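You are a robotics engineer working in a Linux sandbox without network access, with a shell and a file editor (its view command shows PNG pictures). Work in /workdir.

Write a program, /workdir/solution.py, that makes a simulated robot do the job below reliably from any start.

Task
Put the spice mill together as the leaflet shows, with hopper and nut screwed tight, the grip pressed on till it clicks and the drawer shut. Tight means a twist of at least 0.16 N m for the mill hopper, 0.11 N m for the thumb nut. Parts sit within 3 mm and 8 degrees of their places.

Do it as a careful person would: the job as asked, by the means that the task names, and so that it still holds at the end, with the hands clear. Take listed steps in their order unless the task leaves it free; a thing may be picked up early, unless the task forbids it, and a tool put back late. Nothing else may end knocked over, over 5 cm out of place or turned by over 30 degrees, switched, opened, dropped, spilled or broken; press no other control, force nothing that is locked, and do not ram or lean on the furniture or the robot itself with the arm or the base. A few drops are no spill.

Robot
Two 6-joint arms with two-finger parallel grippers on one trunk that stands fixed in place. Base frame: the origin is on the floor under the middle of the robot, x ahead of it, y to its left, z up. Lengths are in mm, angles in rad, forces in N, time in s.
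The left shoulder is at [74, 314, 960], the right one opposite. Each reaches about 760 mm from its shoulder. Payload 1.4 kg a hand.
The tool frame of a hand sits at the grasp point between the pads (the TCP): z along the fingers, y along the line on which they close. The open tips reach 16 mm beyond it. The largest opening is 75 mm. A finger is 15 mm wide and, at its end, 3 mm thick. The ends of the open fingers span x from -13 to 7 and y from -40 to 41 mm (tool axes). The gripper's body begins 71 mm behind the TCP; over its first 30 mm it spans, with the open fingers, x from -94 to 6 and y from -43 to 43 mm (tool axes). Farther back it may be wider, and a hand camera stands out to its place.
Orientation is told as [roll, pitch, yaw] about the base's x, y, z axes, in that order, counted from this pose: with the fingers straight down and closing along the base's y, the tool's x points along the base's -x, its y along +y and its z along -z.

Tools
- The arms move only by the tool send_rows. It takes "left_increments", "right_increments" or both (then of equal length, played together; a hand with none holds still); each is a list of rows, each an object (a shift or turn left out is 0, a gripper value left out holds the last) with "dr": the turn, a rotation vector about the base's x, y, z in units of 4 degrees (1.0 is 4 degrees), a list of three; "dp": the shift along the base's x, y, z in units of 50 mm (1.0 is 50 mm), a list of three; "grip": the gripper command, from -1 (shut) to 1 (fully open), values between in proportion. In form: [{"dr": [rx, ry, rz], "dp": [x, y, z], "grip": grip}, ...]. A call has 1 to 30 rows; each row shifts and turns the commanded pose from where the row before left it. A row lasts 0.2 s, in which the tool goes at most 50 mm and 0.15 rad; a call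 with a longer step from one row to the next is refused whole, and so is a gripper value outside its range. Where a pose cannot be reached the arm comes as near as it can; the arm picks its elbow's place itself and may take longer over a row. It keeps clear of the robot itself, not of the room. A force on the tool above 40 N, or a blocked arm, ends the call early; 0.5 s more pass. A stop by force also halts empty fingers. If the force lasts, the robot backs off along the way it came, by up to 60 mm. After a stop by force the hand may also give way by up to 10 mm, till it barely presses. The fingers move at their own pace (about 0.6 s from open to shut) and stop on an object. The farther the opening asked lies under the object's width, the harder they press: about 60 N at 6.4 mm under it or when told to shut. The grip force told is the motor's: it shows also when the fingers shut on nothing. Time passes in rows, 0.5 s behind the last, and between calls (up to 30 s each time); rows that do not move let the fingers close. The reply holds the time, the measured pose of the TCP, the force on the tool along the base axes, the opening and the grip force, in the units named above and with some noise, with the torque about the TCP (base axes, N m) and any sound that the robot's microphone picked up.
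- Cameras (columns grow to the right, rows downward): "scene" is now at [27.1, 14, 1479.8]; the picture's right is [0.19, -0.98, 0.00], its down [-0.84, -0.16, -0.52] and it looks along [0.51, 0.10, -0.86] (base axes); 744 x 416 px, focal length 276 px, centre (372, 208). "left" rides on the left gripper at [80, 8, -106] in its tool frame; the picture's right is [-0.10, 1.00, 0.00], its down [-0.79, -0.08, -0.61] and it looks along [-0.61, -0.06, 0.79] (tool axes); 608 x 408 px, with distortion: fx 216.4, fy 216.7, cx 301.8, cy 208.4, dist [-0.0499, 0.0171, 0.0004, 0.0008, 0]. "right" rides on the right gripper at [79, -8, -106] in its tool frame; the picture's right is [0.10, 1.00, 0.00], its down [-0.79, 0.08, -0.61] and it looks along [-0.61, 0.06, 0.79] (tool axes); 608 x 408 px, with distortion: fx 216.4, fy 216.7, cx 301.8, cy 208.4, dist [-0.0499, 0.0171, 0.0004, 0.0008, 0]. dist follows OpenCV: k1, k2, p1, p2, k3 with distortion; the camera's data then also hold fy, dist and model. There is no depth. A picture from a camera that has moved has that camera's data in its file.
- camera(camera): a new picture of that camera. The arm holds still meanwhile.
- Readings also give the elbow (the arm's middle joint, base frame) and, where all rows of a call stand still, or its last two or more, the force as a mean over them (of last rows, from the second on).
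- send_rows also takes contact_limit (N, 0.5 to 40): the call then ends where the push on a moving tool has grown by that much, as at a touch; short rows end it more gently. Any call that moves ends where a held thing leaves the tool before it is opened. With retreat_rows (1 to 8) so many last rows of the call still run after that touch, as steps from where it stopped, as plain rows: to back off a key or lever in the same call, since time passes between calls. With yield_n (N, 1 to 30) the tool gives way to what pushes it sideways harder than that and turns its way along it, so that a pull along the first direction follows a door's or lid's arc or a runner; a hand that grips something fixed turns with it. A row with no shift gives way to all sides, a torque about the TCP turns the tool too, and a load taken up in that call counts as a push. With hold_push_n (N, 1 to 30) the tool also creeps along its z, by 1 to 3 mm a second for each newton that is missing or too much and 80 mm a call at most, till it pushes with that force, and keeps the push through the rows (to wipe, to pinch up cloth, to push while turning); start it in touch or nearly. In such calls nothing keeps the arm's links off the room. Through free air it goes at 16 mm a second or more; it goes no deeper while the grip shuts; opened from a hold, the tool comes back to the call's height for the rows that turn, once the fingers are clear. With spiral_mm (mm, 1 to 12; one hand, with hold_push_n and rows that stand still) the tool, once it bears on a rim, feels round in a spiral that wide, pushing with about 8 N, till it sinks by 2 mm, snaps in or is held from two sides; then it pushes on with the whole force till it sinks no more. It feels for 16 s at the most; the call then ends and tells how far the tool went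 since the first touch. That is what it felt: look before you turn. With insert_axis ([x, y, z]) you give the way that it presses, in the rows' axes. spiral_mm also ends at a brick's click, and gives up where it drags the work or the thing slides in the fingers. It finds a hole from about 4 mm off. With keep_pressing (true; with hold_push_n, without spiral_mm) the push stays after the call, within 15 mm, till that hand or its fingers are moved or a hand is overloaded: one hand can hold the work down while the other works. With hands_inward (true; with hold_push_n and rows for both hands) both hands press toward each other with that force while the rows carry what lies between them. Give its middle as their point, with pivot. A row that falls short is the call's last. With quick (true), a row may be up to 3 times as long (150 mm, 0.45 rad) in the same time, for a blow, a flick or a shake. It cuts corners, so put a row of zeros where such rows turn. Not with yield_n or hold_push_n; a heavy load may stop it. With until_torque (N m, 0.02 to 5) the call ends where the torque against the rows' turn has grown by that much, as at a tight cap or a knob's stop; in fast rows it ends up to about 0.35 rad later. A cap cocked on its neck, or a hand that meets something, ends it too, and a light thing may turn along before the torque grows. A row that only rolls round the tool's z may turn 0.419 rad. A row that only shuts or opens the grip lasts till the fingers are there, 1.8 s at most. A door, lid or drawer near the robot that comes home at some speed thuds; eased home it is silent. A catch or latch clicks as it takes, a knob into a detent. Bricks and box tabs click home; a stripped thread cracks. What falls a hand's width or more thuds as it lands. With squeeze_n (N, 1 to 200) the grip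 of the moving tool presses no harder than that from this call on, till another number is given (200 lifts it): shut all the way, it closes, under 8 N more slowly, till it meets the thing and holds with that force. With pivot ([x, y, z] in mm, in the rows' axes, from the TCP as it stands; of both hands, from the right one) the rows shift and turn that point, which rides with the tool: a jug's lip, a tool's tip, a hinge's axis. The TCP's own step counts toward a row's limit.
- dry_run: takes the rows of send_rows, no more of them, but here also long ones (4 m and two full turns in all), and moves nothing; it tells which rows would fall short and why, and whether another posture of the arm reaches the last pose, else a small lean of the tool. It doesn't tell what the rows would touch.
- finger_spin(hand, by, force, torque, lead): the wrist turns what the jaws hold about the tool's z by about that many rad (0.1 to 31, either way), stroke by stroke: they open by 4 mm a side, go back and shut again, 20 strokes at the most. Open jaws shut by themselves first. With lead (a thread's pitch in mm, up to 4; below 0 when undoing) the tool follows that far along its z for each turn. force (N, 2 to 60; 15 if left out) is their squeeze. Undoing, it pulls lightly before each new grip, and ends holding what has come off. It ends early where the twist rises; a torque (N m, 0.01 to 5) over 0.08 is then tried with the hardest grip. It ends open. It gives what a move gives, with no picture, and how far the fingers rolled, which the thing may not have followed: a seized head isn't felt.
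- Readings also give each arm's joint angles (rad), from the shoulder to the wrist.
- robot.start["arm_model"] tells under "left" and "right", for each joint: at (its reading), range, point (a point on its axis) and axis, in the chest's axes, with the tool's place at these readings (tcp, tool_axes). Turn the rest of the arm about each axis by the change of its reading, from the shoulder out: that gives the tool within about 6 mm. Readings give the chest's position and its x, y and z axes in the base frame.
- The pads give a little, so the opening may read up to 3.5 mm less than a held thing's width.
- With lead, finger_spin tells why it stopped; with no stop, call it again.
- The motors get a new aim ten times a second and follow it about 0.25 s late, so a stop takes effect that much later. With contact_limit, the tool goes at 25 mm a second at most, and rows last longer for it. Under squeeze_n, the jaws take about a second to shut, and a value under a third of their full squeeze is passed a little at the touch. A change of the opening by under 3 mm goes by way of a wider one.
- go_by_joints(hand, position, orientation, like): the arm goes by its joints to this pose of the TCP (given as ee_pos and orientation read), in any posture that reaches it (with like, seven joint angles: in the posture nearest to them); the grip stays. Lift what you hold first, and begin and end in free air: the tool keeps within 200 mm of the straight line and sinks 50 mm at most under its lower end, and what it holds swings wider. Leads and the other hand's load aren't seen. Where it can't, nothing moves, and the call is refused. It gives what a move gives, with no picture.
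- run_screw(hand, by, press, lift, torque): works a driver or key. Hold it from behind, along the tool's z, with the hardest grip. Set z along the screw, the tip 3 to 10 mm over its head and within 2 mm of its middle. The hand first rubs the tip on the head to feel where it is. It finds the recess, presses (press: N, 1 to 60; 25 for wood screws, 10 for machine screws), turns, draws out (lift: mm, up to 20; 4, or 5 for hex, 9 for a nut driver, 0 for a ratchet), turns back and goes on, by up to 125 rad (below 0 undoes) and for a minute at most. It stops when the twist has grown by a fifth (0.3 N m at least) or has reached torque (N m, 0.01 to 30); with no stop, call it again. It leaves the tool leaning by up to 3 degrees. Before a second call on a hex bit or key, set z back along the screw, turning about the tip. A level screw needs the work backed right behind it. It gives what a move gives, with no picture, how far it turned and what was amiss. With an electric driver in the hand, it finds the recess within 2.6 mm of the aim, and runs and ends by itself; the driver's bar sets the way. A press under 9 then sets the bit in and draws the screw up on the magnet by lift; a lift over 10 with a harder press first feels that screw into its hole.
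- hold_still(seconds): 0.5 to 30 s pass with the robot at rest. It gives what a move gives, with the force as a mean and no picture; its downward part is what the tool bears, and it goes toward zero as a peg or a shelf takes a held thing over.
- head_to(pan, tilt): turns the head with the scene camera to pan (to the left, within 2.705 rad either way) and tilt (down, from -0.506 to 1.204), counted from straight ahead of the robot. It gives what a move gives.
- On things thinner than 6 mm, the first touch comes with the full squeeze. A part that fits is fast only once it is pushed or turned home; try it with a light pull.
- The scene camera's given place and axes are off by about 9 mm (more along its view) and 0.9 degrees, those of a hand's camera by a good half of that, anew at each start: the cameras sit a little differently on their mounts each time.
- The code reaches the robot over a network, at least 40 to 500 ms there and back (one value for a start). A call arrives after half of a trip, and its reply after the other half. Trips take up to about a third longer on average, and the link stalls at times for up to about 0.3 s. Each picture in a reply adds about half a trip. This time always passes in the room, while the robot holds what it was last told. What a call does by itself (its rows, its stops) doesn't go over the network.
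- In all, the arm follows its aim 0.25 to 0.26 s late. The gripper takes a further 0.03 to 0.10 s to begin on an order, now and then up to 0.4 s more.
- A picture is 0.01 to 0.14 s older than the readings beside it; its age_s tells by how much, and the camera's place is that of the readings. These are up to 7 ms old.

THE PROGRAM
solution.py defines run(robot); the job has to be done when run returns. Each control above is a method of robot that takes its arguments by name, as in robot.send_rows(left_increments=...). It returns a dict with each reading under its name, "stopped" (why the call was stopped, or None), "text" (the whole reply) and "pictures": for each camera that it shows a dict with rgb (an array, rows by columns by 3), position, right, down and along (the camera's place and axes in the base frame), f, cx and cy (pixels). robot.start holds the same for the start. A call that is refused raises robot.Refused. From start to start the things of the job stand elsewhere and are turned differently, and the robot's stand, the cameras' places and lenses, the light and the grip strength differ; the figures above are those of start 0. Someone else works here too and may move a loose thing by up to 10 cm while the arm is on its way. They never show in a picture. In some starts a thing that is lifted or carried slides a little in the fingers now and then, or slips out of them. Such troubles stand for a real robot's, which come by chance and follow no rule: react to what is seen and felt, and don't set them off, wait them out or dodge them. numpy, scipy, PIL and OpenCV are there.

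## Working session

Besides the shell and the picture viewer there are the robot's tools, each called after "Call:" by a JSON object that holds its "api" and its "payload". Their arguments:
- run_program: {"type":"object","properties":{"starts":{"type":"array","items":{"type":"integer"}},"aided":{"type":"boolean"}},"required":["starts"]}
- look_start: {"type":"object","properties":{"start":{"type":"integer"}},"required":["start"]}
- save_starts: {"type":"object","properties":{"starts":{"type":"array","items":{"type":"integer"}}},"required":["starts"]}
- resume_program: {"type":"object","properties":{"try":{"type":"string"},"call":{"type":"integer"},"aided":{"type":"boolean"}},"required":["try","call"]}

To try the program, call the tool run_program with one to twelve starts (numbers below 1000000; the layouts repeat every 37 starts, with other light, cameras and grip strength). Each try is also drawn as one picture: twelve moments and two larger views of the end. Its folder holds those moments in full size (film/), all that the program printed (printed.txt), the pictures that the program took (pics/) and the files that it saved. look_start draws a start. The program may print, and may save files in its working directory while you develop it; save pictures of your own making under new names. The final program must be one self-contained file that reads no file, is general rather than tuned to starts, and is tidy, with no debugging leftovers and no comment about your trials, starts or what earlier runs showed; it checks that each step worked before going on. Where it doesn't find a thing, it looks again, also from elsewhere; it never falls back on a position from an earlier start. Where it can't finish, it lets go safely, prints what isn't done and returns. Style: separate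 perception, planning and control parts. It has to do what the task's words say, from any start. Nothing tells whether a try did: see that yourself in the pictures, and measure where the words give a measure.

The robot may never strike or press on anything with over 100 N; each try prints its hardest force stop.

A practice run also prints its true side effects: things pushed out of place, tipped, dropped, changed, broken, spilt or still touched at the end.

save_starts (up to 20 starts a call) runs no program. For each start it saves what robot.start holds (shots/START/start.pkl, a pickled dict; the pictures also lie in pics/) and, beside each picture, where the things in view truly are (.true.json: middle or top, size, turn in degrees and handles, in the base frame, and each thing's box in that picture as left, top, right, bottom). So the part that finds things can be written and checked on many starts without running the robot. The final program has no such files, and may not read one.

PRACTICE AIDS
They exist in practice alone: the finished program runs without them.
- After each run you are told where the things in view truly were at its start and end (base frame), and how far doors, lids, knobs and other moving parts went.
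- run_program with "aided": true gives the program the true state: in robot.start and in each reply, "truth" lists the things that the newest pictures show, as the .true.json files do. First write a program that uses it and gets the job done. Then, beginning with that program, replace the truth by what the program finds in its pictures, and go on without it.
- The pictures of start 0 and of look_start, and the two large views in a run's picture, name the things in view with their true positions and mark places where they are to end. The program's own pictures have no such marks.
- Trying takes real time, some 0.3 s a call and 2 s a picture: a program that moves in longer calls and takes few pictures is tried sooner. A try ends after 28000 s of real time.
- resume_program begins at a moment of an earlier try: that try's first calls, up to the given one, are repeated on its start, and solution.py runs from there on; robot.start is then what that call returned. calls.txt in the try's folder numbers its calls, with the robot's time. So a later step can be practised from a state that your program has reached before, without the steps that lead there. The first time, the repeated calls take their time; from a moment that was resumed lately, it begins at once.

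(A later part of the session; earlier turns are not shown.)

```bash
cd /workdir && sed -n 1,470p src/p6_job.py
```

```text
# ======================================================================================
# The job
# ======================================================================================

FOUND = 0.55
TIME_LIMIT = 3000.0
PARKED = {name: tool([220, 500 * side, 1010]) for name, side in SIDES.items()}
# Room above the table that the hands leave alone while things may be anywhere in it.
LOW_CLUTTER = Shape(box((-230, 260), (-520, 520), (0, 62), UNKNOWN))
HIGH_CLUTTER = Shape(box((-230, 260), (-520, 520), (0, 135), UNKNOWN))
SEARCH_PATTERN = [(0, 0), (0, 0), (2.2, 0), (-2.2, 0), (0, 2), (0, -2)] + [
    tuple(radius * level(angle)[:2]) for radius in (3.6, 5.5) for angle in (0, 3.1, 1, 4.2, 2.1, 5.2)]


class Mover:
    """Takes the arms from place to place among the things."""

    def __init__(self, body, world):
        self.body, self.world, self.whim = body, world, 0.0

    def space(self, arm, *without, clutter=None, parked=False, whim=0.0):
        other = self.body.other(arm)
        balls = other.kin.balls(other.kin.inverse(PARKED[other.name]), 75) if parked else other.balls()
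        extra = [(clutter, self.world.board)] if clutter else []
        return Space(arm.kin, self.world.board, self.world.things(*without) + extra, balls, whim)

    def spaces(self, *without):
        """Each arm's room while the other one is parked."""
        return {name: self.space(arm, *without, parked=True, whim=self.whim)
                for name, arm in self.body.arms.items()}

    def travel(self, arm, frame, clutter=None):
        goal = arm.kin.inverse(frame)
        if norm((goal - arm.q) * JOINT_LEVERS) < 25 and frame is PARKED[arm.name]:
            return
        if arm.kin.slack(goal) < 0:
            raise Setback(f"the {arm.name} arm can't reach its next pose")
        route = self.space(arm, clutter=clutter).route(arm.q, goal, arm.gap, arm.load())
        if route is None:
            raise Setback(f"no free way for the {arm.name} arm")
        for posture in route:
            arm.swing_to(posture)

    def reach(self, arm, frame, clutter):
        """Travels to a pose that can be done without; tells whether the arm got there."""
        try:
            self.travel(arm, frame, clutter)
        except Setback:
            return False
        return True

    def park(self, *arms):
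        for arm in arms or self.body.arms.values():
            self.travel(arm, PARKED[arm.name])

    def open(self, arm, gap):
        """Sets the opening of empty fingers, and first takes them away from what they might touch."""
        gaps = np.linspace(arm.gap, gap, 4) if abs(gap - arm.gap) > 1.5 else ()
        if any(min(self.space(arm).clearances(arm.q[None], between)) < 6 for between in gaps):
            self.park(arm)
        arm.open(gap)

    def rise(self, arm, height):
        """Goes straight up by this much, or as far as the arm reaches."""
        frames = shifted(arm.pose, np.linspace(0, height, int(height / 20) + 2)[1:, None] * Z)
        frames = frames[arm.kin.slack(arm.kin.inverse(frames)) > 0]
        if len(frames):
            arm.glide(*frames, pace=20)
            arm.learn_sag(0.9 if arm.part else 0.5)


class Observer:
    """Keeps the world up to date by looking."""

    def __init__(self, body, world, mover):
        self.body, self.world, self.mover = body, world, mover
        self.last_seen, self.missed_at = {}, {part: [] for part in PARTS}

    def survey(self):
        """Finds board and case, calibrates cameras and arms on them, and finds the parts."""
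        world = self.world
        self.mover.park()
        self.find_furniture()
        self.calibrate()
        world.loose[spindle] = Fit(world.board @ BLOCK_ON_BOARD @ pose(BLOCK_FLOOR * Z),
                                   floor=BOARD_TOP + BLOCK_FLOOR, play=0.02)
        views = []
        for name, arm in self.body.arms.items():
            for aside in (130, 310):
                views += self.look_at(apply(world.board, [10, SIDES[name] * aside, 0]), 270, 0, [arm])
            self.mover.travel(arm, PARKED[name], LOW_CLUTTER)
        views.append(self.body.look("scene"))
        for part in (drawer, hopper, cover, crank, collar, nut, grip, ring):
            self.find_in(views, part)

    def find_furniture(self):
        body, world = self.body, self.world
        for head in (None, (0.0, 1.0), (0.3, 0.9), (-0.3, 0.9)):
            if head:
                body.turn_head(*head)
            body.calibration = None
            view = body.look("scene")
            board = find_board(view)
            calibration = Calibration({name: arm.kin for name, arm in body.arms.items()},
                                      levelled(board.frame), levelled(board.frame))
            calibration.add("scene", "board", Sighting(view, BOARD, board, (0.3, 0.0005)))
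            calibration.solve(2)
            body.calibration, world.board = calibration, calibration.places["board"]
            case = self.find_case(body.place(view, "scene"))
            spy.log("board %.2f case %.2f" % (board.support, case.score))  #dev
            if board.support > 0.4 and case.score > FOUND:
                calibration.first["case"] = levelled(case.frame)
                calibration.add("scene", "case", Sighting(view, CASE, case, (0.3, 0.0005)))
                calibration.solve(1)
                world.board, world.case = calibration.places["board"], calibration.places["case"]
                return
        raise Impasse("the board with the mill's case is not to be seen")

    def find_case(self, view):
        world = self.world
        ways = [(rotation, BOARD_TOP, 0.004, 1) for rotation in about(2, TURNS)]
        shape, members = world.mill()
        return locate([view], shape, lambda point: ways, (world.board, *TABLE),
                      world.things(*members, *world.mounted), 2)

    def calibrate(self):
        body, world, calibration = self.body, self.world, self.body.calibration
        taken = []
        for name, arm in body.arms.items():
            space = self.mover.space(arm, clutter=HIGH_CLUTTER)
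            frames = calibration_views(space, apply(world.case, CASE.middle), 5)
            views, gaps = [], []
            for index, (frame, gap) in enumerate(zip(frames, (75, 50, 25, 8, 75))):
                arm.open(gap)
                self.mover.reach(arm, frame, HIGH_CLUTTER)
                view = body.look(name)
                prior = spread(18, 0.06) if index < 3 else spread(8, 0.04)
                fit = track(view, CASE, calibration.places["case"], prior, [], 16)
                spy.log("cal %s %.2f" % (name, fit.score), 2)  #dev
                if fit.score > FOUND:
                    calibration.add(name, "case", Sighting(view, CASE, fit))
                    calibration.solve(1)
                views.append(view)
                gaps.append(round(arm.gap, 1))
            calibration.add(name, "fingers", find_fingers(views, gaps, arm.kin.given_mount))
            taken += [(name, view) for view in views]
            self.mover.travel(arm, PARKED[name], HIGH_CLUTTER)
        calibration.solve(2)
        for name, view in taken:
            view.frame = calibration.camera(name, view.given)
            fit = refine([(view, BOARD, [(CASE, calibration.places["case"])])],
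                         calibration.places["board"], spread(2, 0.004), (3, 2, 1.3, 0.9))
            calibration.add(name, "board", Sighting(view, BOARD, fit))
        misfits = calibration.solve(2)
        world.board, world.case = calibration.places["board"], calibration.places["case"]
        spy.calibrated(body, world, misfits)  #dev

    def mind_the_time(self):
        if self.body.readings["time"] > TIME_LIMIT:
            raise Impasse("it takes too long")

    def look_at(self, point, reach, bearing, arms=None):
        """A picture of a point by the hand that is best placed for it; none if neither can."""
        self.mind_the_time()
        arms = arms or list(self.body.arms.values())
        options = [(*lookout(self.mover.space(arm, clutter=LOW_CLUTTER, parked=True), point, reach, bearing), arm)
                   for arm in arms]
        _, frame, arm = min(options, key=lambda option: option[0] + norm(option[2].pose[:3, 3] - point) / 600)
        if frame is None:
            return []
        self.mover.park(self.body.other(arm))
        if arm.part is None:
            self.mover.open(arm, 75)
        return [self.body.look(arm.name)] if self.mover.reach(arm, frame, LOW_CLUTTER) else []

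    def find_in(self, views, part):
        """Looks for a part in pictures; places where a close look did not show it count for less."""
        world = self.world

        def ways(point):
            trust = 0.85 ** sum(norm((point - place)[:2]) < 45 for place in self.missed_at[part])
            return [(*way, odds * trust) for *way, odds in ways_to_lie(part, world.board, point)]

        fit = locate(views, part.shape, ways, (world.board, *TABLE), world.things(part))
        spy.found(world, part, fit, "find")  #dev
        if fit.score > part.clear:
            world.loose[part] = replace(fit, odds=max(fit.odds, 0.9))
        return fit.score > part.clear

    def search(self, part):
        """Looks for a part around where it was last, and then all over the table from several sides."""
        world, near = self.world, self.last_seen.get(part)
        if near is not None and norm((near - world.case[:3, 3])[:2]) < 130 and self.find_on_mill(part):
            return
        spots = [(apply(world.board, [x, y, 0]), bearing) for bearing in (0.6, -0.6)
                 for x, y in ((0, 280), (0, -280), (-90, 0), (130, 180), (130, -180))]
        if near is not None:
            spots.sort(key=lambda spot: norm(spot[0] - near))
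            spots[:0] = [(np.r_[near[:2], BOARD_TOP], bearing) for bearing in (0, 0.7)]
        views = []
        for point, bearing in spots:
            views = views[-1:] + self.look_at(point, 230, bearing)
            if self.find_in(views, part):
                return

    def lose(self, part):
        self.last_seen[part] = self.world.loose.pop(part).frame[:3, 3]

    def look_on_mill(self, part):
        """A fresh look for a part on its way into the mill; the fit is in the case's frame."""
        world = self.world
        for view in self.look_at(apply(world.case @ world.seat(part), part.shape.middle), 210, 0):
            return self.sight_mounted(view, self.sight_mill(view), part)
        return Fit(world.seat(part))

    def find_on_mill(self, part):
        """Looks whether a lost part has stayed on its way into the mill, or dropped into place."""
        world, fit = self.world, self.look_on_mill(part)
        off = (fit.frame - world.seat(part))[:3, 3]
        spy.log("on mill? %s %.2f %s" % (part.name, fit.score, off.round(1)))  #dev
        if fit.score < part.clear - 0.13:
            return False
        if part is drawer:
            world.mounted[part] = shifted(drawer.seat, off[1] * Y)
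        elif norm(off) < 2.5 and not part.thread and part is not grip:
            world.mounted[part] = world.seat(part)
        else:
            world.loose[part] = Fit(world.case @ fit.frame, play=0.05)
            if part.thread and norm(off) < part.thread.length + 3.5:
                world.screwed[part] = 0.0
        return True

    def check_table(self):
        """Makes sure with the head camera that the things are where they were last seen, and
        searches for those that are not."""
        world = self.world
        self.mind_the_time()
        self.mover.park()
        view = self.body.look("scene")
        self.follow_board(view)
        shape, members = world.mill()
        mill = track(view, shape, world.case, spread((3, 3, 1), (0.005, 0.005, 0.03)), world.things(*members), 2)
        moved = step_between(world.case, mill.frame, world.case[:3, 3])
        spy.log("mill in scene %.2f %s %.1f" % (mill.score, moved[:3].round(1), np.degrees(moved[5])), 2)  #dev
        if mill.score < FOUND or norm(moved[:2]) > 5 or abs(moved[5]) > 0.035:
            self.refind_case(view)
        for part, fit in list(world.loose.items()):
            others = world.things(part)
            if part is spindle or fit.floor is None or visibility(view, part.shape, fit.frame, others) < 0.8:
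                continue
            spy.log("  still %s %.2f" % (part.name, overlap(view, part.shape, fit.frame, others, 3)), 3)  #dev
            if overlap(view, part.shape, fit.frame, others, 3) < 0.15:
                spy.log("GONE " + part.name)  #dev
                self.lose(part)
        for part in PARTS:
            if not world.knows(part):
                self.search(part)

    def follow_board(self, view):
        """If the board has slid, so has all that stands on it."""
        world = self.world
        fit = refine([(view, BOARD, world.things())], world.board, spread((10, 10, 0.01), (1e-4, 1e-4, 0.02)),
                     (5, 4, 3, 2, 1.3, 0.9))
        moved = step_between(world.board, fit.frame, world.board[:3, 3])
        spy.log("board in scene %.2f %s %.1f" % (fit.support, moved[:3].round(1), np.degrees(moved[5])), 2)  #dev
        if fit.support > 0.4 and norm(moved[:2]) + 200 * abs(moved[5]) > 4:
            spy.log("BOARD MOVED")  #dev
            motion = levelled(fit.frame) @ inv(world.board)
            world.board, world.case = motion @ world.board, motion @ world.case
            for loose in world.loose.values():
                if loose.floor != TABLE_TOP:
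                    loose.frame = motion @ loose.frame

    def refind_case(self, scene):
        world = self.world
        shape, members = world.mill()
        fit = self.find_case(scene)
        spy.log("REFIND CASE %.2f" % fit.score)  #dev
        if fit.score > FOUND:
            world.case = levelled(fit.frame)
        for bearing in (0, 0.6):
            for view in self.look_at(apply(world.case, CASE.middle), 260, bearing):
                fit = track(view, shape, world.case, spread((5, 5, 1), (0.004, 0.004, 0.04)), world.things(*members))
                if fit.score > FOUND:
                    world.case = levelled(fit.frame)
                    return
        raise Impasse("the mill's case is not to be found")

    def sight_lying(self, arm, part):
        """A close look at a loose part; tells whether it still lies as it was thought to."""
        world, view = self.world, self.body.look(arm.name)
        known, others = world.loose[part], world.things(part)
        if part in world.screwed:
            known.frame = self.sight_mill(view) @ world.on_thread(part)
            return True
        fit = rest_on_floor(view, part.shape, known, others)
        spy.found(world, part, fit, "close")  #dev
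        if fit.floor is not None and (part is not spindle or fit.score < part.clear):
            middle = apply(inv(world.board) @ known.frame, part.shape.middle)[:2]
            reach = 12 if fit.score > part.clear else 50
            rival = locate([view], part.shape, lambda point: ways_to_lie(part, world.board, point),
                           (world.board, middle - reach, middle + reach), others, 2)
            if rival.score > 1.06 * fit.score:
                fit = rival
                spy.found(world, part, fit, "RIVAL")  #dev
        if fit.score < part.clear - 0.05:
            self.missed_at[part].append(apply(known.frame, part.shape.middle))
            self.lose(part)
            return False
        world.loose[part] = right_way_up(view, part, fit, others)
        if world.loose[part] is not fit: spy.log("FLIPPED")  #dev
        return True

    def sight_held(self, arm, view):
        """Finds how the part sits in the fingers, which it may have slid in."""
        part, expected, others = arm.part, arm.held_pose, self.world.things()
        closing = arm.pose[:3, 1]
        ahead = unit(np.cross(closing, Z))
        axes = np.array([ahead, closing, np.cross(ahead, closing)]).T
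        lever = apply(expected, part.shape.middle) - apply(arm.pose, 8 * Z)
        fit = rated(refine([(view, part.shape, others)], expected,
                           spread((0.8, 0.5, 1.5), (0.012, 0.03, 0.012), axes, lever)), view, part.shape, others)
        slid = track(view, part.shape, expected, spread((3, 0.5, 6), (0.02, 0.2, 0.03), axes, lever), others)
        spy.held(self.world, arm, expected, fit, slid)  #dev
        fit = slid if slid.score > 1.05 * fit.score else fit
        if fit.score > 0.35:
            arm.grasp = inv(right_way_up(view, part, fit, others).frame) @ arm.pose

    def sight_mill(self, view):
        """The case's pose as the arm that took this picture has it from there."""
        world = self.world
        shape, members = world.mill()
        others = world.things(*members) + [(arm.part.shape, arm.held_pose)
                                           for arm in self.body.arms.values() if arm.part]
        fit = refine([(view, shape, others)], world.case, spread(2.0, (0.003, 0.003, 0.015)),
                     (4, 3, 2, 1.3, 0.9, 0.8))
        spy.mill(world, None, fit)  #dev
        if fit.support < 0.5 and visibility(view, CASE, world.case, others) < 0.15:
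            return world.case
        if fit.support < 0.5:
            wide = track(view, shape, world.case, spread((8, 8, 2), (0.003, 0.003, 0.08)), others, 5)
            spy.mill(world, None, wide)  #dev
            if wide.support > fit.support + 0.1:
                fit, world.case = wide, levelled(wide.frame)
        if fit.support < 0.35:
            raise Setback("the mill is not where it was")
        return fit.frame

    def sight_mounted(self, view, case, part):
        """Finds a part anywhere on its way into its seat; the fit is in the case's frame."""
        others, way = self.world.things(part, case=case), -Y if part is drawer else Z
        seats = case @ shifted(self.world.seat(part) @ self.world.droop(part),
                               np.arange(0, part.entry + 1, 6)[:, None] * way)
        seats = sorted(seats[1:], key=lambda seat: -overlap(view, part.shape, seat, others, 2))[:2] + [seats[0]]
        prior = spread(1.5 + 2 * abs(way), 0.04, case[:3, :3])
        fit = max((rated(refine([(view, part.shape, others)], seat, prior, (4, 3, 2, 1.3, 0.9, 0.8)),
                         view, part.shape, others) for seat in seats), key=lambda fit: fit.score)
        fit.frame = inv(case) @ fit.frame
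        return fit

    def sight_crank(self, view, case):
        """Finds which way the mounted crank points; tells whether it is seen on its seat."""
        world = self.world
        seats = case @ spun(np.radians(np.arange(-60, 61, 3))) @ world.seat(crank) @ world.droop(crank)
        fit = best_of(view, CRANK, seats, lambda seat: spread(0.7, (0.01, 0.025, 0.03), seat[:3, :3],
                                                              seat[:3, :3] @ CRANK.middle),
                      world.things(crank, grip, case=case))
        spy.crank(world, case, fit)  #dev
        if fit.support > 0.5:
            world.mounted[crank] = inv(case) @ fit.frame
            world.crank_turn = heading(world.mounted[crank][:3, 0])
        return fit.support > 0.5


class Assembler:
    """Does the steps of the leaflet one by one, and checks each."""

    def __init__(self, robot):
        self.body, self.world = Body(robot), World()
        self.mover = Mover(self.body, self.world)
        self.observer = Observer(self.body, self.world, self.mover)
        self.done = []
        spy.job = self  #dev

    def assemble(self):
        for arm in self.body.arms.values():
            arm.open(75)
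        self.persist(self.observer.survey)
        for part in PARTS:
            self.persist(self.install, part)
            self.done.append(part)
        self.persist(self.inspect)

    def persist(self, step, *parts):
        """Repeats a step until it has worked, and sorts things out after each setback."""
        for setbacks in range(8):
            self.mover.whim = 1.5 * (setbacks > 1)
            try:
                if setbacks:
                    self.free_hands()
                return step(*parts)
            except Setback as setback:
                print(f"Trying again: {setback}.")
                spy.setback(setback)  #dev
        raise Impasse("too many setbacks")

    def free_hands(self):
        """Puts down what the hands hold, or lets go of it where it is fast, and lifts them off."""
        world = self.world
        for part in world.screwed.keys() - world.mounted.keys():
            world.loose[part] = Fit(world.case @ world.on_thread(part))
        for arm in sorted(self.body.arms.values(), key=lambda arm: arm.part is None):
            if arm.part in world.screwed or arm.part in world.mounted:
                arm.release()
            if arm.part:
                self.mover.rise(arm, self.lift_for(arm.part, arm.held_pose))
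                self.put_away(arm)
            elif arm.pose[2, 3] < BOARD_TOP + 215:
                arm.open(min(75, arm.gap + 16))
                self.mover.rise(arm, 60)

    def install(self, part):
        """Brings a part to its seat, by as many moves as that takes."""
        world = self.world
        for _ in range(10):
            if part in world.mounted:
                return self.shut_drawer() if part is drawer else None
            self.observer.check_table()
            if part in world.mounted:
                continue
            if part not in world.loose:
                raise Setback(f"the {part.name} is not to be found")
            move = self.plan(part)
            spy.move(move)  #dev
            arm = self.body.arms[move.arm]
            if not self.take(arm, move):
                continue
            if move.part in world.screwed:
                self.fasten(arm, arm.held_pose)
                continue
            self.mover.rise(arm, self.lift_for(move.part, move.start))
            if not move.mounts:
                self.put_down(arm, move.end)
            elif part is drawer:
                self.insert_drawer(arm, move.end)
            elif part is grip:
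                self.fasten(arm, self.press_on(arm, move.end))
            else:
                self.fasten(arm, self.put_on(arm, move.end))
        raise Setback(f"the {part.name} doesn't get to the mill")

    def lift_for(self, part, frame):
        """How far a part has to rise to come free of whatever guides it."""
        local = inv(self.world.case) @ frame
        seat = self.world.seat(part)
        if norm((local - seat)[:2, 3]) < 25 and part is not drawer:
            return max(HOVER, seat[2, 3] + part.entry + 15 - local[2, 3])
        return HOVER

    def plan(self, part):
        """The next move toward mounting a part, which may be to set another one aside."""
        world, mover = self.world, self.mover
        in_lane = [other for other, fit in world.loose.items() if part is drawer
                   and other not in (drawer, spindle) and world.in_lane(other.shape, fit.frame)]
        spaces = goals = mover.spaces(part)
        if part is crank:
            world.crank_turn = plan_crank_turn(spaces, world)
        if part is nut:
```

```bash
cd /workdir && sed -n 470,880p src/p6_job.py
```

```text
        if part is nut:
            _, name, _, beside = plan_steadying(spaces, world.case @ world.mounted[crank])
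            goals = {name: beside} if name else spaces
        here = world.loose[part].frame
        neighbours = sorted((other for other in world.loose if other not in (part, spindle)),
                            key=lambda other: norm(world.loose[other].frame[:3, 3] - here[:3, 3]))
        around = [(Shape(box((-110, 110), (-110, 110), (-60, 60), UNKNOWN)), pose(here[:3, 3]))]
        for moved in in_lane + [part] + neighbours[:2]:
            for spare in (9.0, 4.5):
                lift = self.lift_for(moved, world.loose[moved].frame)
                move = (plan_move(spaces, world, part, lift, goals, spare=spare) if moved is part else
                        plan_move(mover.spaces(moved), world, moved, lift, avoid=around, spare=spare))
                if move:
                    return move
        raise Impasse(f"no way to bring the {part.name} to the mill")

    def take(self, arm, move):
        """Takes hold as planned; False if the part turns out to lie so that a new plan is due."""
        world, part, grasp = self.world, move.part, move.grasp
        self.mover.park(self.body.other(arm))
        self.mover.open(arm, max(grasp.gap, 50))
        self.mover.travel(arm, shifted(move.start @ grasp.frame, HOVER * Z))
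        if not self.observer.sight_lying(arm, part):
            return False
        found = world.loose[part].frame
        found = aligned(move.start, found) if part.is_round else found
        change = step_between(move.start, found, apply(found, part.shape.middle))
        floor, free = self.mover.space(arm, part).clearances(arm.kin.inverse(found @ grasp.frame)[None], grasp.gap)
        if norm(change[:3]) > 12 or norm(change[3:]) > 0.3 or not (floor[0] > -3 and free[0] > 0):
            return False
        self.pinch(arm, part, found, grasp, max(0, -floor[0]))
        self.observer.lose(part)
        return True

    @staticmethod
    def come_down(arm, target, gap):
        """Lowers the empty hand onto a pose; gives by how much it misses that."""
        arm.open(gap)
        arm.settle(shifted(target, 20 * Z), 2.0)
        arm.glide(target)
        if 1.8 < norm((arm.pose - target)[:3, 3]) < 8:
            arm.learn_sag()
            arm.glide(target)
        miss = (arm.pose - target)[:3, 3]
        if norm(miss) > 4.5:
            raise Setback("the fingers met something on their way down")
        return miss

    def pinch(self, arm, part, frame, grasp, higher=0.0):
        """Comes down on a part from above and shuts the fingers on it."""
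        target = shifted(frame @ grasp.frame, higher * Z)
        miss = self.come_down(arm, target, grasp.gap)
        in_tool = target[:3, :3].T @ (miss + higher * Z)
        arm.close_on(part, grasp.frame @ pose(in_tool * [1, 0, 1]), grasp.hold.width)
        spy.picked(self.world, arm, miss)  #dev

    def carry(self, arm, frame):
        """Takes the held part to a pose in free air."""
        part = arm.part
        try:
            self.mover.travel(arm, frame @ arm.grasp)
        finally:
            self.observer.last_seen[part] = arm.pose[:3, 3]

    def put_down(self, arm, rest):
        world, part = self.world, arm.part
        self.carry(arm, shifted(rest, 35 * Z))
        self.observer.sight_held(arm, self.body.look(arm.name))
        target = (aligned(arm.held_pose, rest) if part.is_round else rest) @ arm.grasp
        if arm.kin.slack(arm.kin.inverse(target)) < 0:
            target = shifted(arm.pose, (BOARD_TOP - apply(arm.held_pose, part.shape.corners)[:, 2].min()) * Z)
        arm.settle(shifted(target, 10 * Z), 2.5)
        arm.glide(shifted(target, -3 * Z), pace=5)
        upright = rest[2, 2] > 0.99
        world.loose[part] = Fit(target @ inv(arm.grasp), floor=BOARD_TOP, play=0.004 if upright else 0.1)
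        arm.release()
        self.mover.rise(arm, HOVER)
        if not upright:
            self.observer.sight_lying(arm, part)

    def put_away(self, arm):
        """Lays the held part on the nearest free spot that the arm can reach with it."""
        part = arm.part
        rests = np.concatenate([rest_poses(self.world, part, [roll])
                                for roll in (0,) * (part is not spindle) + part.rolls])
        rests = variants(part, rests).reshape(-1, 4, 4)
        grasp = Grasp(part.holds[0], 0, min(75, arm.width + 14), arm.grasp)
        costs = pick_costs(self.mover.space(arm), [grasp], rests, (0, HOVER), 0.75)[0]
        costs += norm(rests[:, :3, 3] - arm.pose[:3, 3], axis=1) / 200 + 3 * (1 - rests[:, 2, 2])
        if not np.isfinite(costs).any():
            raise Impasse(f"no place to put the {part.name} down")
        self.put_down(arm, rests[costs.argmin()])

    def sight_seat(self, arm):
        """Looks at the held part and the mill.  Gives the case's pose as seen, and the pose that
        the part is to go to: its seat, or for the drawer the start of its way in."""
        world, part, view = self.world, arm.part, self.body.look(arm.name)
        self.observer.sight_held(arm, view)
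        case = self.observer.sight_mill(view)
        goal = case @ world.seat(part)
        if arm.held_pose[2, 2] < 0.5:
            raise Setback(f"the {part.name} is the wrong way up")
        if part is drawer:
            goal = drawer_way(case, drawer_side(world.case, arm.kin))[0]
        if part is grip:
            self.observer.sight_crank(view, case)
            goal[:3, 3] = apply(case @ world.mounted[crank], (grip.seat - crank.seat)[:3, 3])
        return case, aligned(arm.held_pose, goal) if part.is_round else goal

    def line_up(self, arm, height):
        """Holds the part this high over its goal, and looks until a picture shows it there."""
        for _ in range(3):
            case, goal = self.sight_seat(arm)
            change = step_between(arm.held_pose, shifted(goal, height * Z), arm.pose[:3, 3])
            if norm(change[:2]) < 6 and abs(change[2]) < 8 and norm(change[3:]) < 0.07:
                break
            arm.settle(shifted(goal, height * Z) @ arm.grasp, 2.5)
        return case, goal

    def insert_drawer(self, arm, start):
        """Slides the drawer into its opening as far as the fingers that hold it allow."""
        world = self.world
        self.carry(arm, shifted(start, HOVER * Z))
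        arm.settle(shifted(start, 20 * Z) @ arm.grasp, 3)
        for _ in range(3):
            case, _ = self.line_up(arm, 20)
            way = drawer_way(case, drawer_side(world.case, arm.kin)) @ arm.grasp
            free = np.isfinite(self.mover.space(arm).costs(way, 75))
            way = way[:7 + int(free[7]) + int(free[7:].all())]
            arm.settle(shifted(way[0], 3 * Z))
            arm.glide(*way, shifted(way[-1], 2 * case[:3, 1]), pace=3.5)
            out = drawer.seat[1, 3] - (inv(case) @ arm.held_pose)[1, 3]
            spy.log("drawer out %.1f way %d F %s" % (out, len(way), arm.reading("ft_force")))  #dev
            if out < DRAWER.high[1] - 15:
                world.mounted[drawer] = shifted(drawer.seat, -out * Y)
                arm.release()
                return self.mover.rise(arm, HOVER)
            arm.glide(shifted(arm.pose, -8 * case[:3, 1]), way[0], shifted(way[0], 20 * Z), pace=6)
        raise Setback("the drawer doesn't go into its opening")

    def shut_drawer(self):
        """Pushes the drawer in by its knob until it stops where it is shut."""
        world, observer = self.world, self.observer
        for _ in range(4):
            out = drawer.seat[1, 3] - world.mounted[drawer][1, 3]
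            name, grasp, left = plan_shutting(self.mover.spaces(drawer), world.case, out)
            if name is None:
                raise Impasse("the drawer's knob is out of reach")
            arm = self.body.arms[name]
            self.mover.park(self.body.other(arm))
            self.mover.open(arm, max(grasp.gap, 55))
            self.mover.travel(arm, shifted(world.case @ world.mounted[drawer] @ grasp.frame, HOVER * Z))
            view = self.body.look(name)
            case = observer.sight_mill(view)
            fit = observer.sight_mounted(view, case, drawer)
            spy.log("knob %s gap %.0f p%.0f left %.0f: seen %.2f %s, thought out %.1f" % (name, grasp.gap, np.degrees(grasp.pitch), left, fit.score, fit.frame[:3, 3].round(1), out))  #dev
            point = np.array(grasp.hold.point)
            at = apply(fit.frame if fit.score > 0.4 else world.mounted[drawer], point) - point
            out = self.push_drawer(arm, case, at, grasp, left)
            shut = not left and out < 3.5
            world.mounted[drawer] = drawer.seat if shut else shifted(drawer.seat, -max(out, 2) * Y)
            self.mover.rise(arm, HOVER)
            if shut:
                return
        raise Setback("the drawer doesn't shut")

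    def push_drawer(self, arm, case, at, grasp, left):
        """Pushes the drawer from this place until it is `left` short of shut; gives how far out it stays."""
        if grasp.gap:
            self.pinch(arm, drawer, case @ pose(at), grasp)
        else:
            self.come_down(arm, case @ pose(at - 5 * Y) @ grasp.frame, 0)
        held = arm.grasp if arm.part else grasp.frame
        depths = np.linspace(at[1] + 3, drawer.seat[1, 3] + (-left if left else 12), 5)
        heights = drawer.seat[2, 3] + np.array([1, 2, 2, 2, 2 if left else 5])
        arm.glide(*(case @ pose(np.c_[0 * depths, depths, heights]) @ held), pace=6)
        out = drawer.seat[1, 3] - (inv(case) @ arm.pose @ inv(held))[1, 3]
        spy.log("pushed: out %.1f F %s" % (out, arm.reading("ft_force")))  #dev
        if arm.part:
            arm.release()
        else:
            arm.glide(shifted(arm.pose, -8 * case[:3, 1]))
        return out

    def hover(self, arm, end):
        """Takes the held part to just above where it goes onto the mill."""
        self.carry(arm, shifted(end, (arm.part.entry + 30) * Z))
        arm.settle(shifted(end, (arm.part.entry + 14) * Z) @ arm.grasp, 4)

    @staticmethod
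    def probes(arm):
        """Small shifts to try in turn where a part meets an edge."""
        ahead = level(heading(-arm.pose[:3, 0]))
        return np.array(SEARCH_PATTERN) @ [ahead, np.cross(Z, ahead)]

    def put_on(self, arm, end):
        """Takes the held part over the mill and lets it down, feeling about where it meets an
        edge.  Gives the pose in which it has come to rest."""
        part = arm.part
        self.hover(arm, end)
        _, seat = self.line_up(arm, part.entry + 14)
        landing, top = part.thread.length if part.thread else 0, part.entry + 4
        for count, shift in enumerate(self.probes(arm)):
            self.descend(arm, shifted(seat, shift), top, landing)
            spy.log("  lower %s: %.1f F %s" % (SEARCH_PATTERN[count], self.height(arm, seat), arm.reading("ft_force")))  #dev
            if part is crank and 3 < self.height(arm, seat) < 18:
                self.find_square(arm, shifted(seat, shift))
            if self.height(arm, seat) > landing + 2.8 and count % 4 < 2:
                _, seat = self.sight_seat(arm)
                spy.log("  seen at %s" % (arm.held_pose - seat)[:3, 3].round(1))  #dev
            if self.height(arm, seat) < landing + part.leeway:
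                return shifted(seat, self.height(arm, seat) * Z)
            top = min(self.height(arm, seat) + 4, part.entry + 4)
            arm.glide(shifted(arm.pose, 6 * Z))
        raise Setback(f"the {part.name} doesn't go down to its seat")

    def press_on(self, arm, end):
        """Feels for the crank's pin with the grip, lightly as the crank turns away at a push, and
        presses harder and harder until it clicks.  Gives the pose in which the grip is fast."""
        self.hover(arm, end)
        self.body.clicked = False
        for shift in self.probes(arm):
            _, seat = self.line_up(arm, grip.entry + 12)
            seated = shifted(seat, shift) @ arm.grasp
            arm.settle(shifted(seated, (grip.entry + 4) * Z))
            arm.glide(shifted(seated, 9 * Z), pace=5)
            spy.log("  touch %s: %.1f F %s" % (shift.round(1), self.height(arm, seat), arm.reading("ft_force")))  #dev
            if self.height(arm, seat) < 14.5:
                arm.glide(shifted(seated, -5 * Z), pace=5)
                spy.log("  down: %.1f F %s" % (self.height(arm, seat), arm.reading("ft_force")))  #dev
            for force in (6, 10, 14):
                if -3.5 < self.height(arm, seat) < 14.5 and not self.body.clicked:
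                    arm.press(force)
                    spy.log("  press %d: %.1f F %s" % (force, self.height(arm, seat), arm.reading("ft_force")))  #dev
            arm.relax()
            if self.body.clicked or (abs(self.height(arm, seat)) < 4 and not self.comes_off(arm)):
                return shifted(seat, min(self.height(arm, seat), 2) * Z)
            arm.glide(shifted(arm.pose, (grip.entry + 12 - self.height(arm, seat)) * Z), pace=8)
        raise Setback("the grip doesn't click onto its pin")

    @staticmethod
    def height(arm, seat):
        return (arm.held_pose - seat)[2, 3]

    def descend(self, arm, seat, top, bottom):
        """Lets the held part straight down between two heights, or until something holds it up."""
        arm.settle(shifted(seat, top * Z) @ arm.grasp)
        for height in np.linspace(top, bottom, int((top - bottom) / 25) + 2)[1:]:
            arm.glide(shifted(seat, (height - 6 * (height == bottom)) * Z) @ arm.grasp, pace=6)
            if self.height(arm, seat) > height + 4:
                break

    def find_square(self, arm, seat):
        """Turns the crank to and fro on the spindle's square until it drops, and back again."""
        seated, axis, angle = seat @ arm.grasp, seat[:3, 3], 0.0
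        low, high = self.mover.space(arm).free_turn(shifted(seated, 8 * Z), axis, arm.gap)
        for end in (min(high, 0.9), max(low, -0.9), min(high, 1.7), max(low, -1.7), 0.0):
            dropped = self.height(arm, seat) < 8
            end = 0.0 if dropped else end
            angles = np.linspace(angle, end, int(abs(end - angle) / (0.14 if dropped else 0.06)) + 2)
            arm.glide(*revolved(shifted(seated, (-2 if dropped else 5) * Z), angles, axis))
            spy.log("  square %.2f: %.1f" % (end, self.height(arm, seat)))  #dev
            angle = end
            if end == 0:
                break
        arm.glide(shifted(seated, -6 * Z))

    def fasten(self, arm, rest):
        """Makes the held part fast where it rests on the mill, lets go of it, and checks it."""
        world, part = self.world, arm.part
        if part.thread:
            self.screw(arm, rest)
        world.mounted[part] = world.seat(part)
        if part is grip:
            self.swing_crank(arm)
        arm.release()
        view = self.body.look(arm.name)
        self.mover.rise(arm, max(35, BOARD_TOP + 205 - arm.pose[2, 3]) if spindle in world.mounted else 40)
        self.verify(view, part)

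    def screw(self, arm, rest):
        """Screws the held part tight; the other hand steadies the crank for the nut."""
        world, part, start = self.world, arm.part, rest @ arm.grasp
        world.screwed.setdefault(part, 0.0)
        helper = self.steady_crank(arm) if part is nut else None
        low, high = self.mover.space(arm).free_turn(start, rest[:3, 3], min(75, arm.width + 13))
        spy.log("strokes %.2f %.2f" % (low, high))  #dev
        if high - low < 0.4:
            raise Setback(f"there is no room to turn the {part.name}")
        tight = Screwing(arm, start, rest[:3, 3], max(low, -2.0), min(high, 2.0), world.screwed).run()
        if not tight:
            if part is hopper and self.comes_off(arm):
                del world.screwed[part]
            raise Setback(f"the {part.name} doesn't get tight")
        if helper:
            arm.relax()
            helper.open(36)
            helper.glide(helper.pose @ pose(-HOVER * Z))

    @staticmethod
    def comes_off(arm):
        """Whether a light pull lifts the held part.  Not for the nut: the spindle would come along."""
        before = arm.pose[2, 3]
        arm.glide(shifted(arm.pose, 14 * Z))
        arm.relax()
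        return arm.pose[2, 3] > before + 6

    def steady_crank(self, arm):
        """Puts the other hand's fingers on both sides of the crank's end."""
        world, helper = self.world, self.body.other(arm)
        spaces = {arm.name: self.mover.space(arm), helper.name: self.mover.space(helper)}
        _, _, frame, _ = plan_steadying(spaces, world.case @ world.mounted[crank], arm.name)
        if frame is None:
            raise Setback("the crank can't be steadied")
        on_crank = inv(world.case @ world.mounted[crank]) @ frame
        helper.open(44)
        self.mover.travel(helper, frame @ pose(-HOVER * Z))
        view = self.body.look(helper.name)
        case = self.observer.sight_mill(view)
        self.observer.sight_crank(view, case)
        frame = case @ world.mounted[crank] @ on_crank
        helper.open(36)
        helper.settle(frame @ pose(-22 * Z), 2.5)
        helper.settle(frame, 1.8)
        helper.open(23)
        return helper

    def swing_crank(self, arm):
        """Takes the crank round by its grip toward the direction that the leaflet shows."""
        world = self.world
        for _ in range(3):
            view = self.body.look(arm.name)
            case = self.observer.sight_mill(view)
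            self.observer.sight_crank(view, case)
            world.mounted[grip] = world.seat(grip)
            start, axis = arm.pose, case[:3, 3]
            angle = np.clip(-world.crank_turn, *self.mover.space(arm, crank, grip).free_turn(start, axis, 44))
            if abs(angle) < 0.02:
                break
            arm.glide(*revolved(start, np.linspace(0, angle, int(abs(angle) / 0.1) + 2)[1:], axis))
            world.crank_turn += wrap(heading(arm.held_pose[:3, 3] - axis)
                                     - heading((start @ inv(arm.grasp))[:3, 3] - axis))
            world.mounted.update({part: world.seat(part) for part in (crank, grip)})
            spy.log("swung to %.1f" % np.degrees(world.crank_turn))  #dev

    def verify(self, view, part):
        """Checks in a picture that a part sits on its seat; if not, it counts as loose or lost."""
        world, observer = self.world, self.observer
        case = observer.sight_mill(view)
        fit = observer.sight_mounted(view, case, part)
        spy.verified(world, part, fit, (fit.frame - world.seat(part))[:3, 3], angle_between(fit.frame[:3, 2], Z))  #dev
        if part.thread or (observer.sight_crank(view, case) if part is crank else self.is_seated(part, fit)):
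            return
        fit = observer.look_on_mill(part)
        spy.verified(world, part, fit, (fit.frame - world.seat(part))[:3, 3], angle_between(fit.frame[:3, 2], Z))  #dev
        if not self.is_seated(part, fit):
            del world.mounted[part]
            if fit.score > part.clear - 0.13:
                world.loose[part] = Fit(world.case @ fit.frame, play=0.05)
            raise Setback(f"the {part.name} is not on its seat")

    def is_seated(self, part, fit):
        """A faint sighting shows that a part is there, but only a clear one how high it sits."""
        too_high = (fit.frame - self.world.seat(part))[2, 3] > 3.7
        return fit.score > part.clear - 0.22 and not (too_high and fit.score > FOUND)

    def inspect(self):
        """A last look at the drawer, which is shut again if it has crept out."""
        world, observer = self.world, self.observer
        front = apply(world.case @ drawer.seat, KNOB[0].point)
        arm = min(self.body.arms.values(), key=lambda arm: abs(unit(front - arm.kin.base) @ world.case[:3, 1] - 0.3))
        for view in observer.look_at(front, 220, 0, [arm]):
            fit = observer.sight_mounted(view, observer.sight_mill(view), drawer)
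            out = (drawer.seat - fit.frame)[1, 3]
            spy.log("INSPECT drawer %.2f out %.1f" % (fit.score, out))  #dev
            if fit.score > 0.4 and out > 4:
                world.mounted[drawer] = shifted(drawer.seat, -out * Y)
                self.shut_drawer()

    def stand_clear(self):
        """Empties the hands and takes them away from the things."""
        try:
            self.free_hands()
        except (Setback, Impasse):
            pass
        for arm in self.body.arms.values():
            try:
                self.mover.park(arm)
            except Setback:
                self.mover.rise(arm, 60)


def run(robot):
    assembler = Assembler(robot)
    try:
        assembler.assemble()
        print("The spice mill is put together.")
    except (Impasse, Setback, robot.Refused) as reason:
        missing = ", ".join(part.name for part in PARTS if part not in assembler.done)
        print(f"Not finished: {reason}. Not done: {missing or 'shutting the drawer'}.")
    assembler.stand_clear()
    spy.end(assembler)  #dev
```

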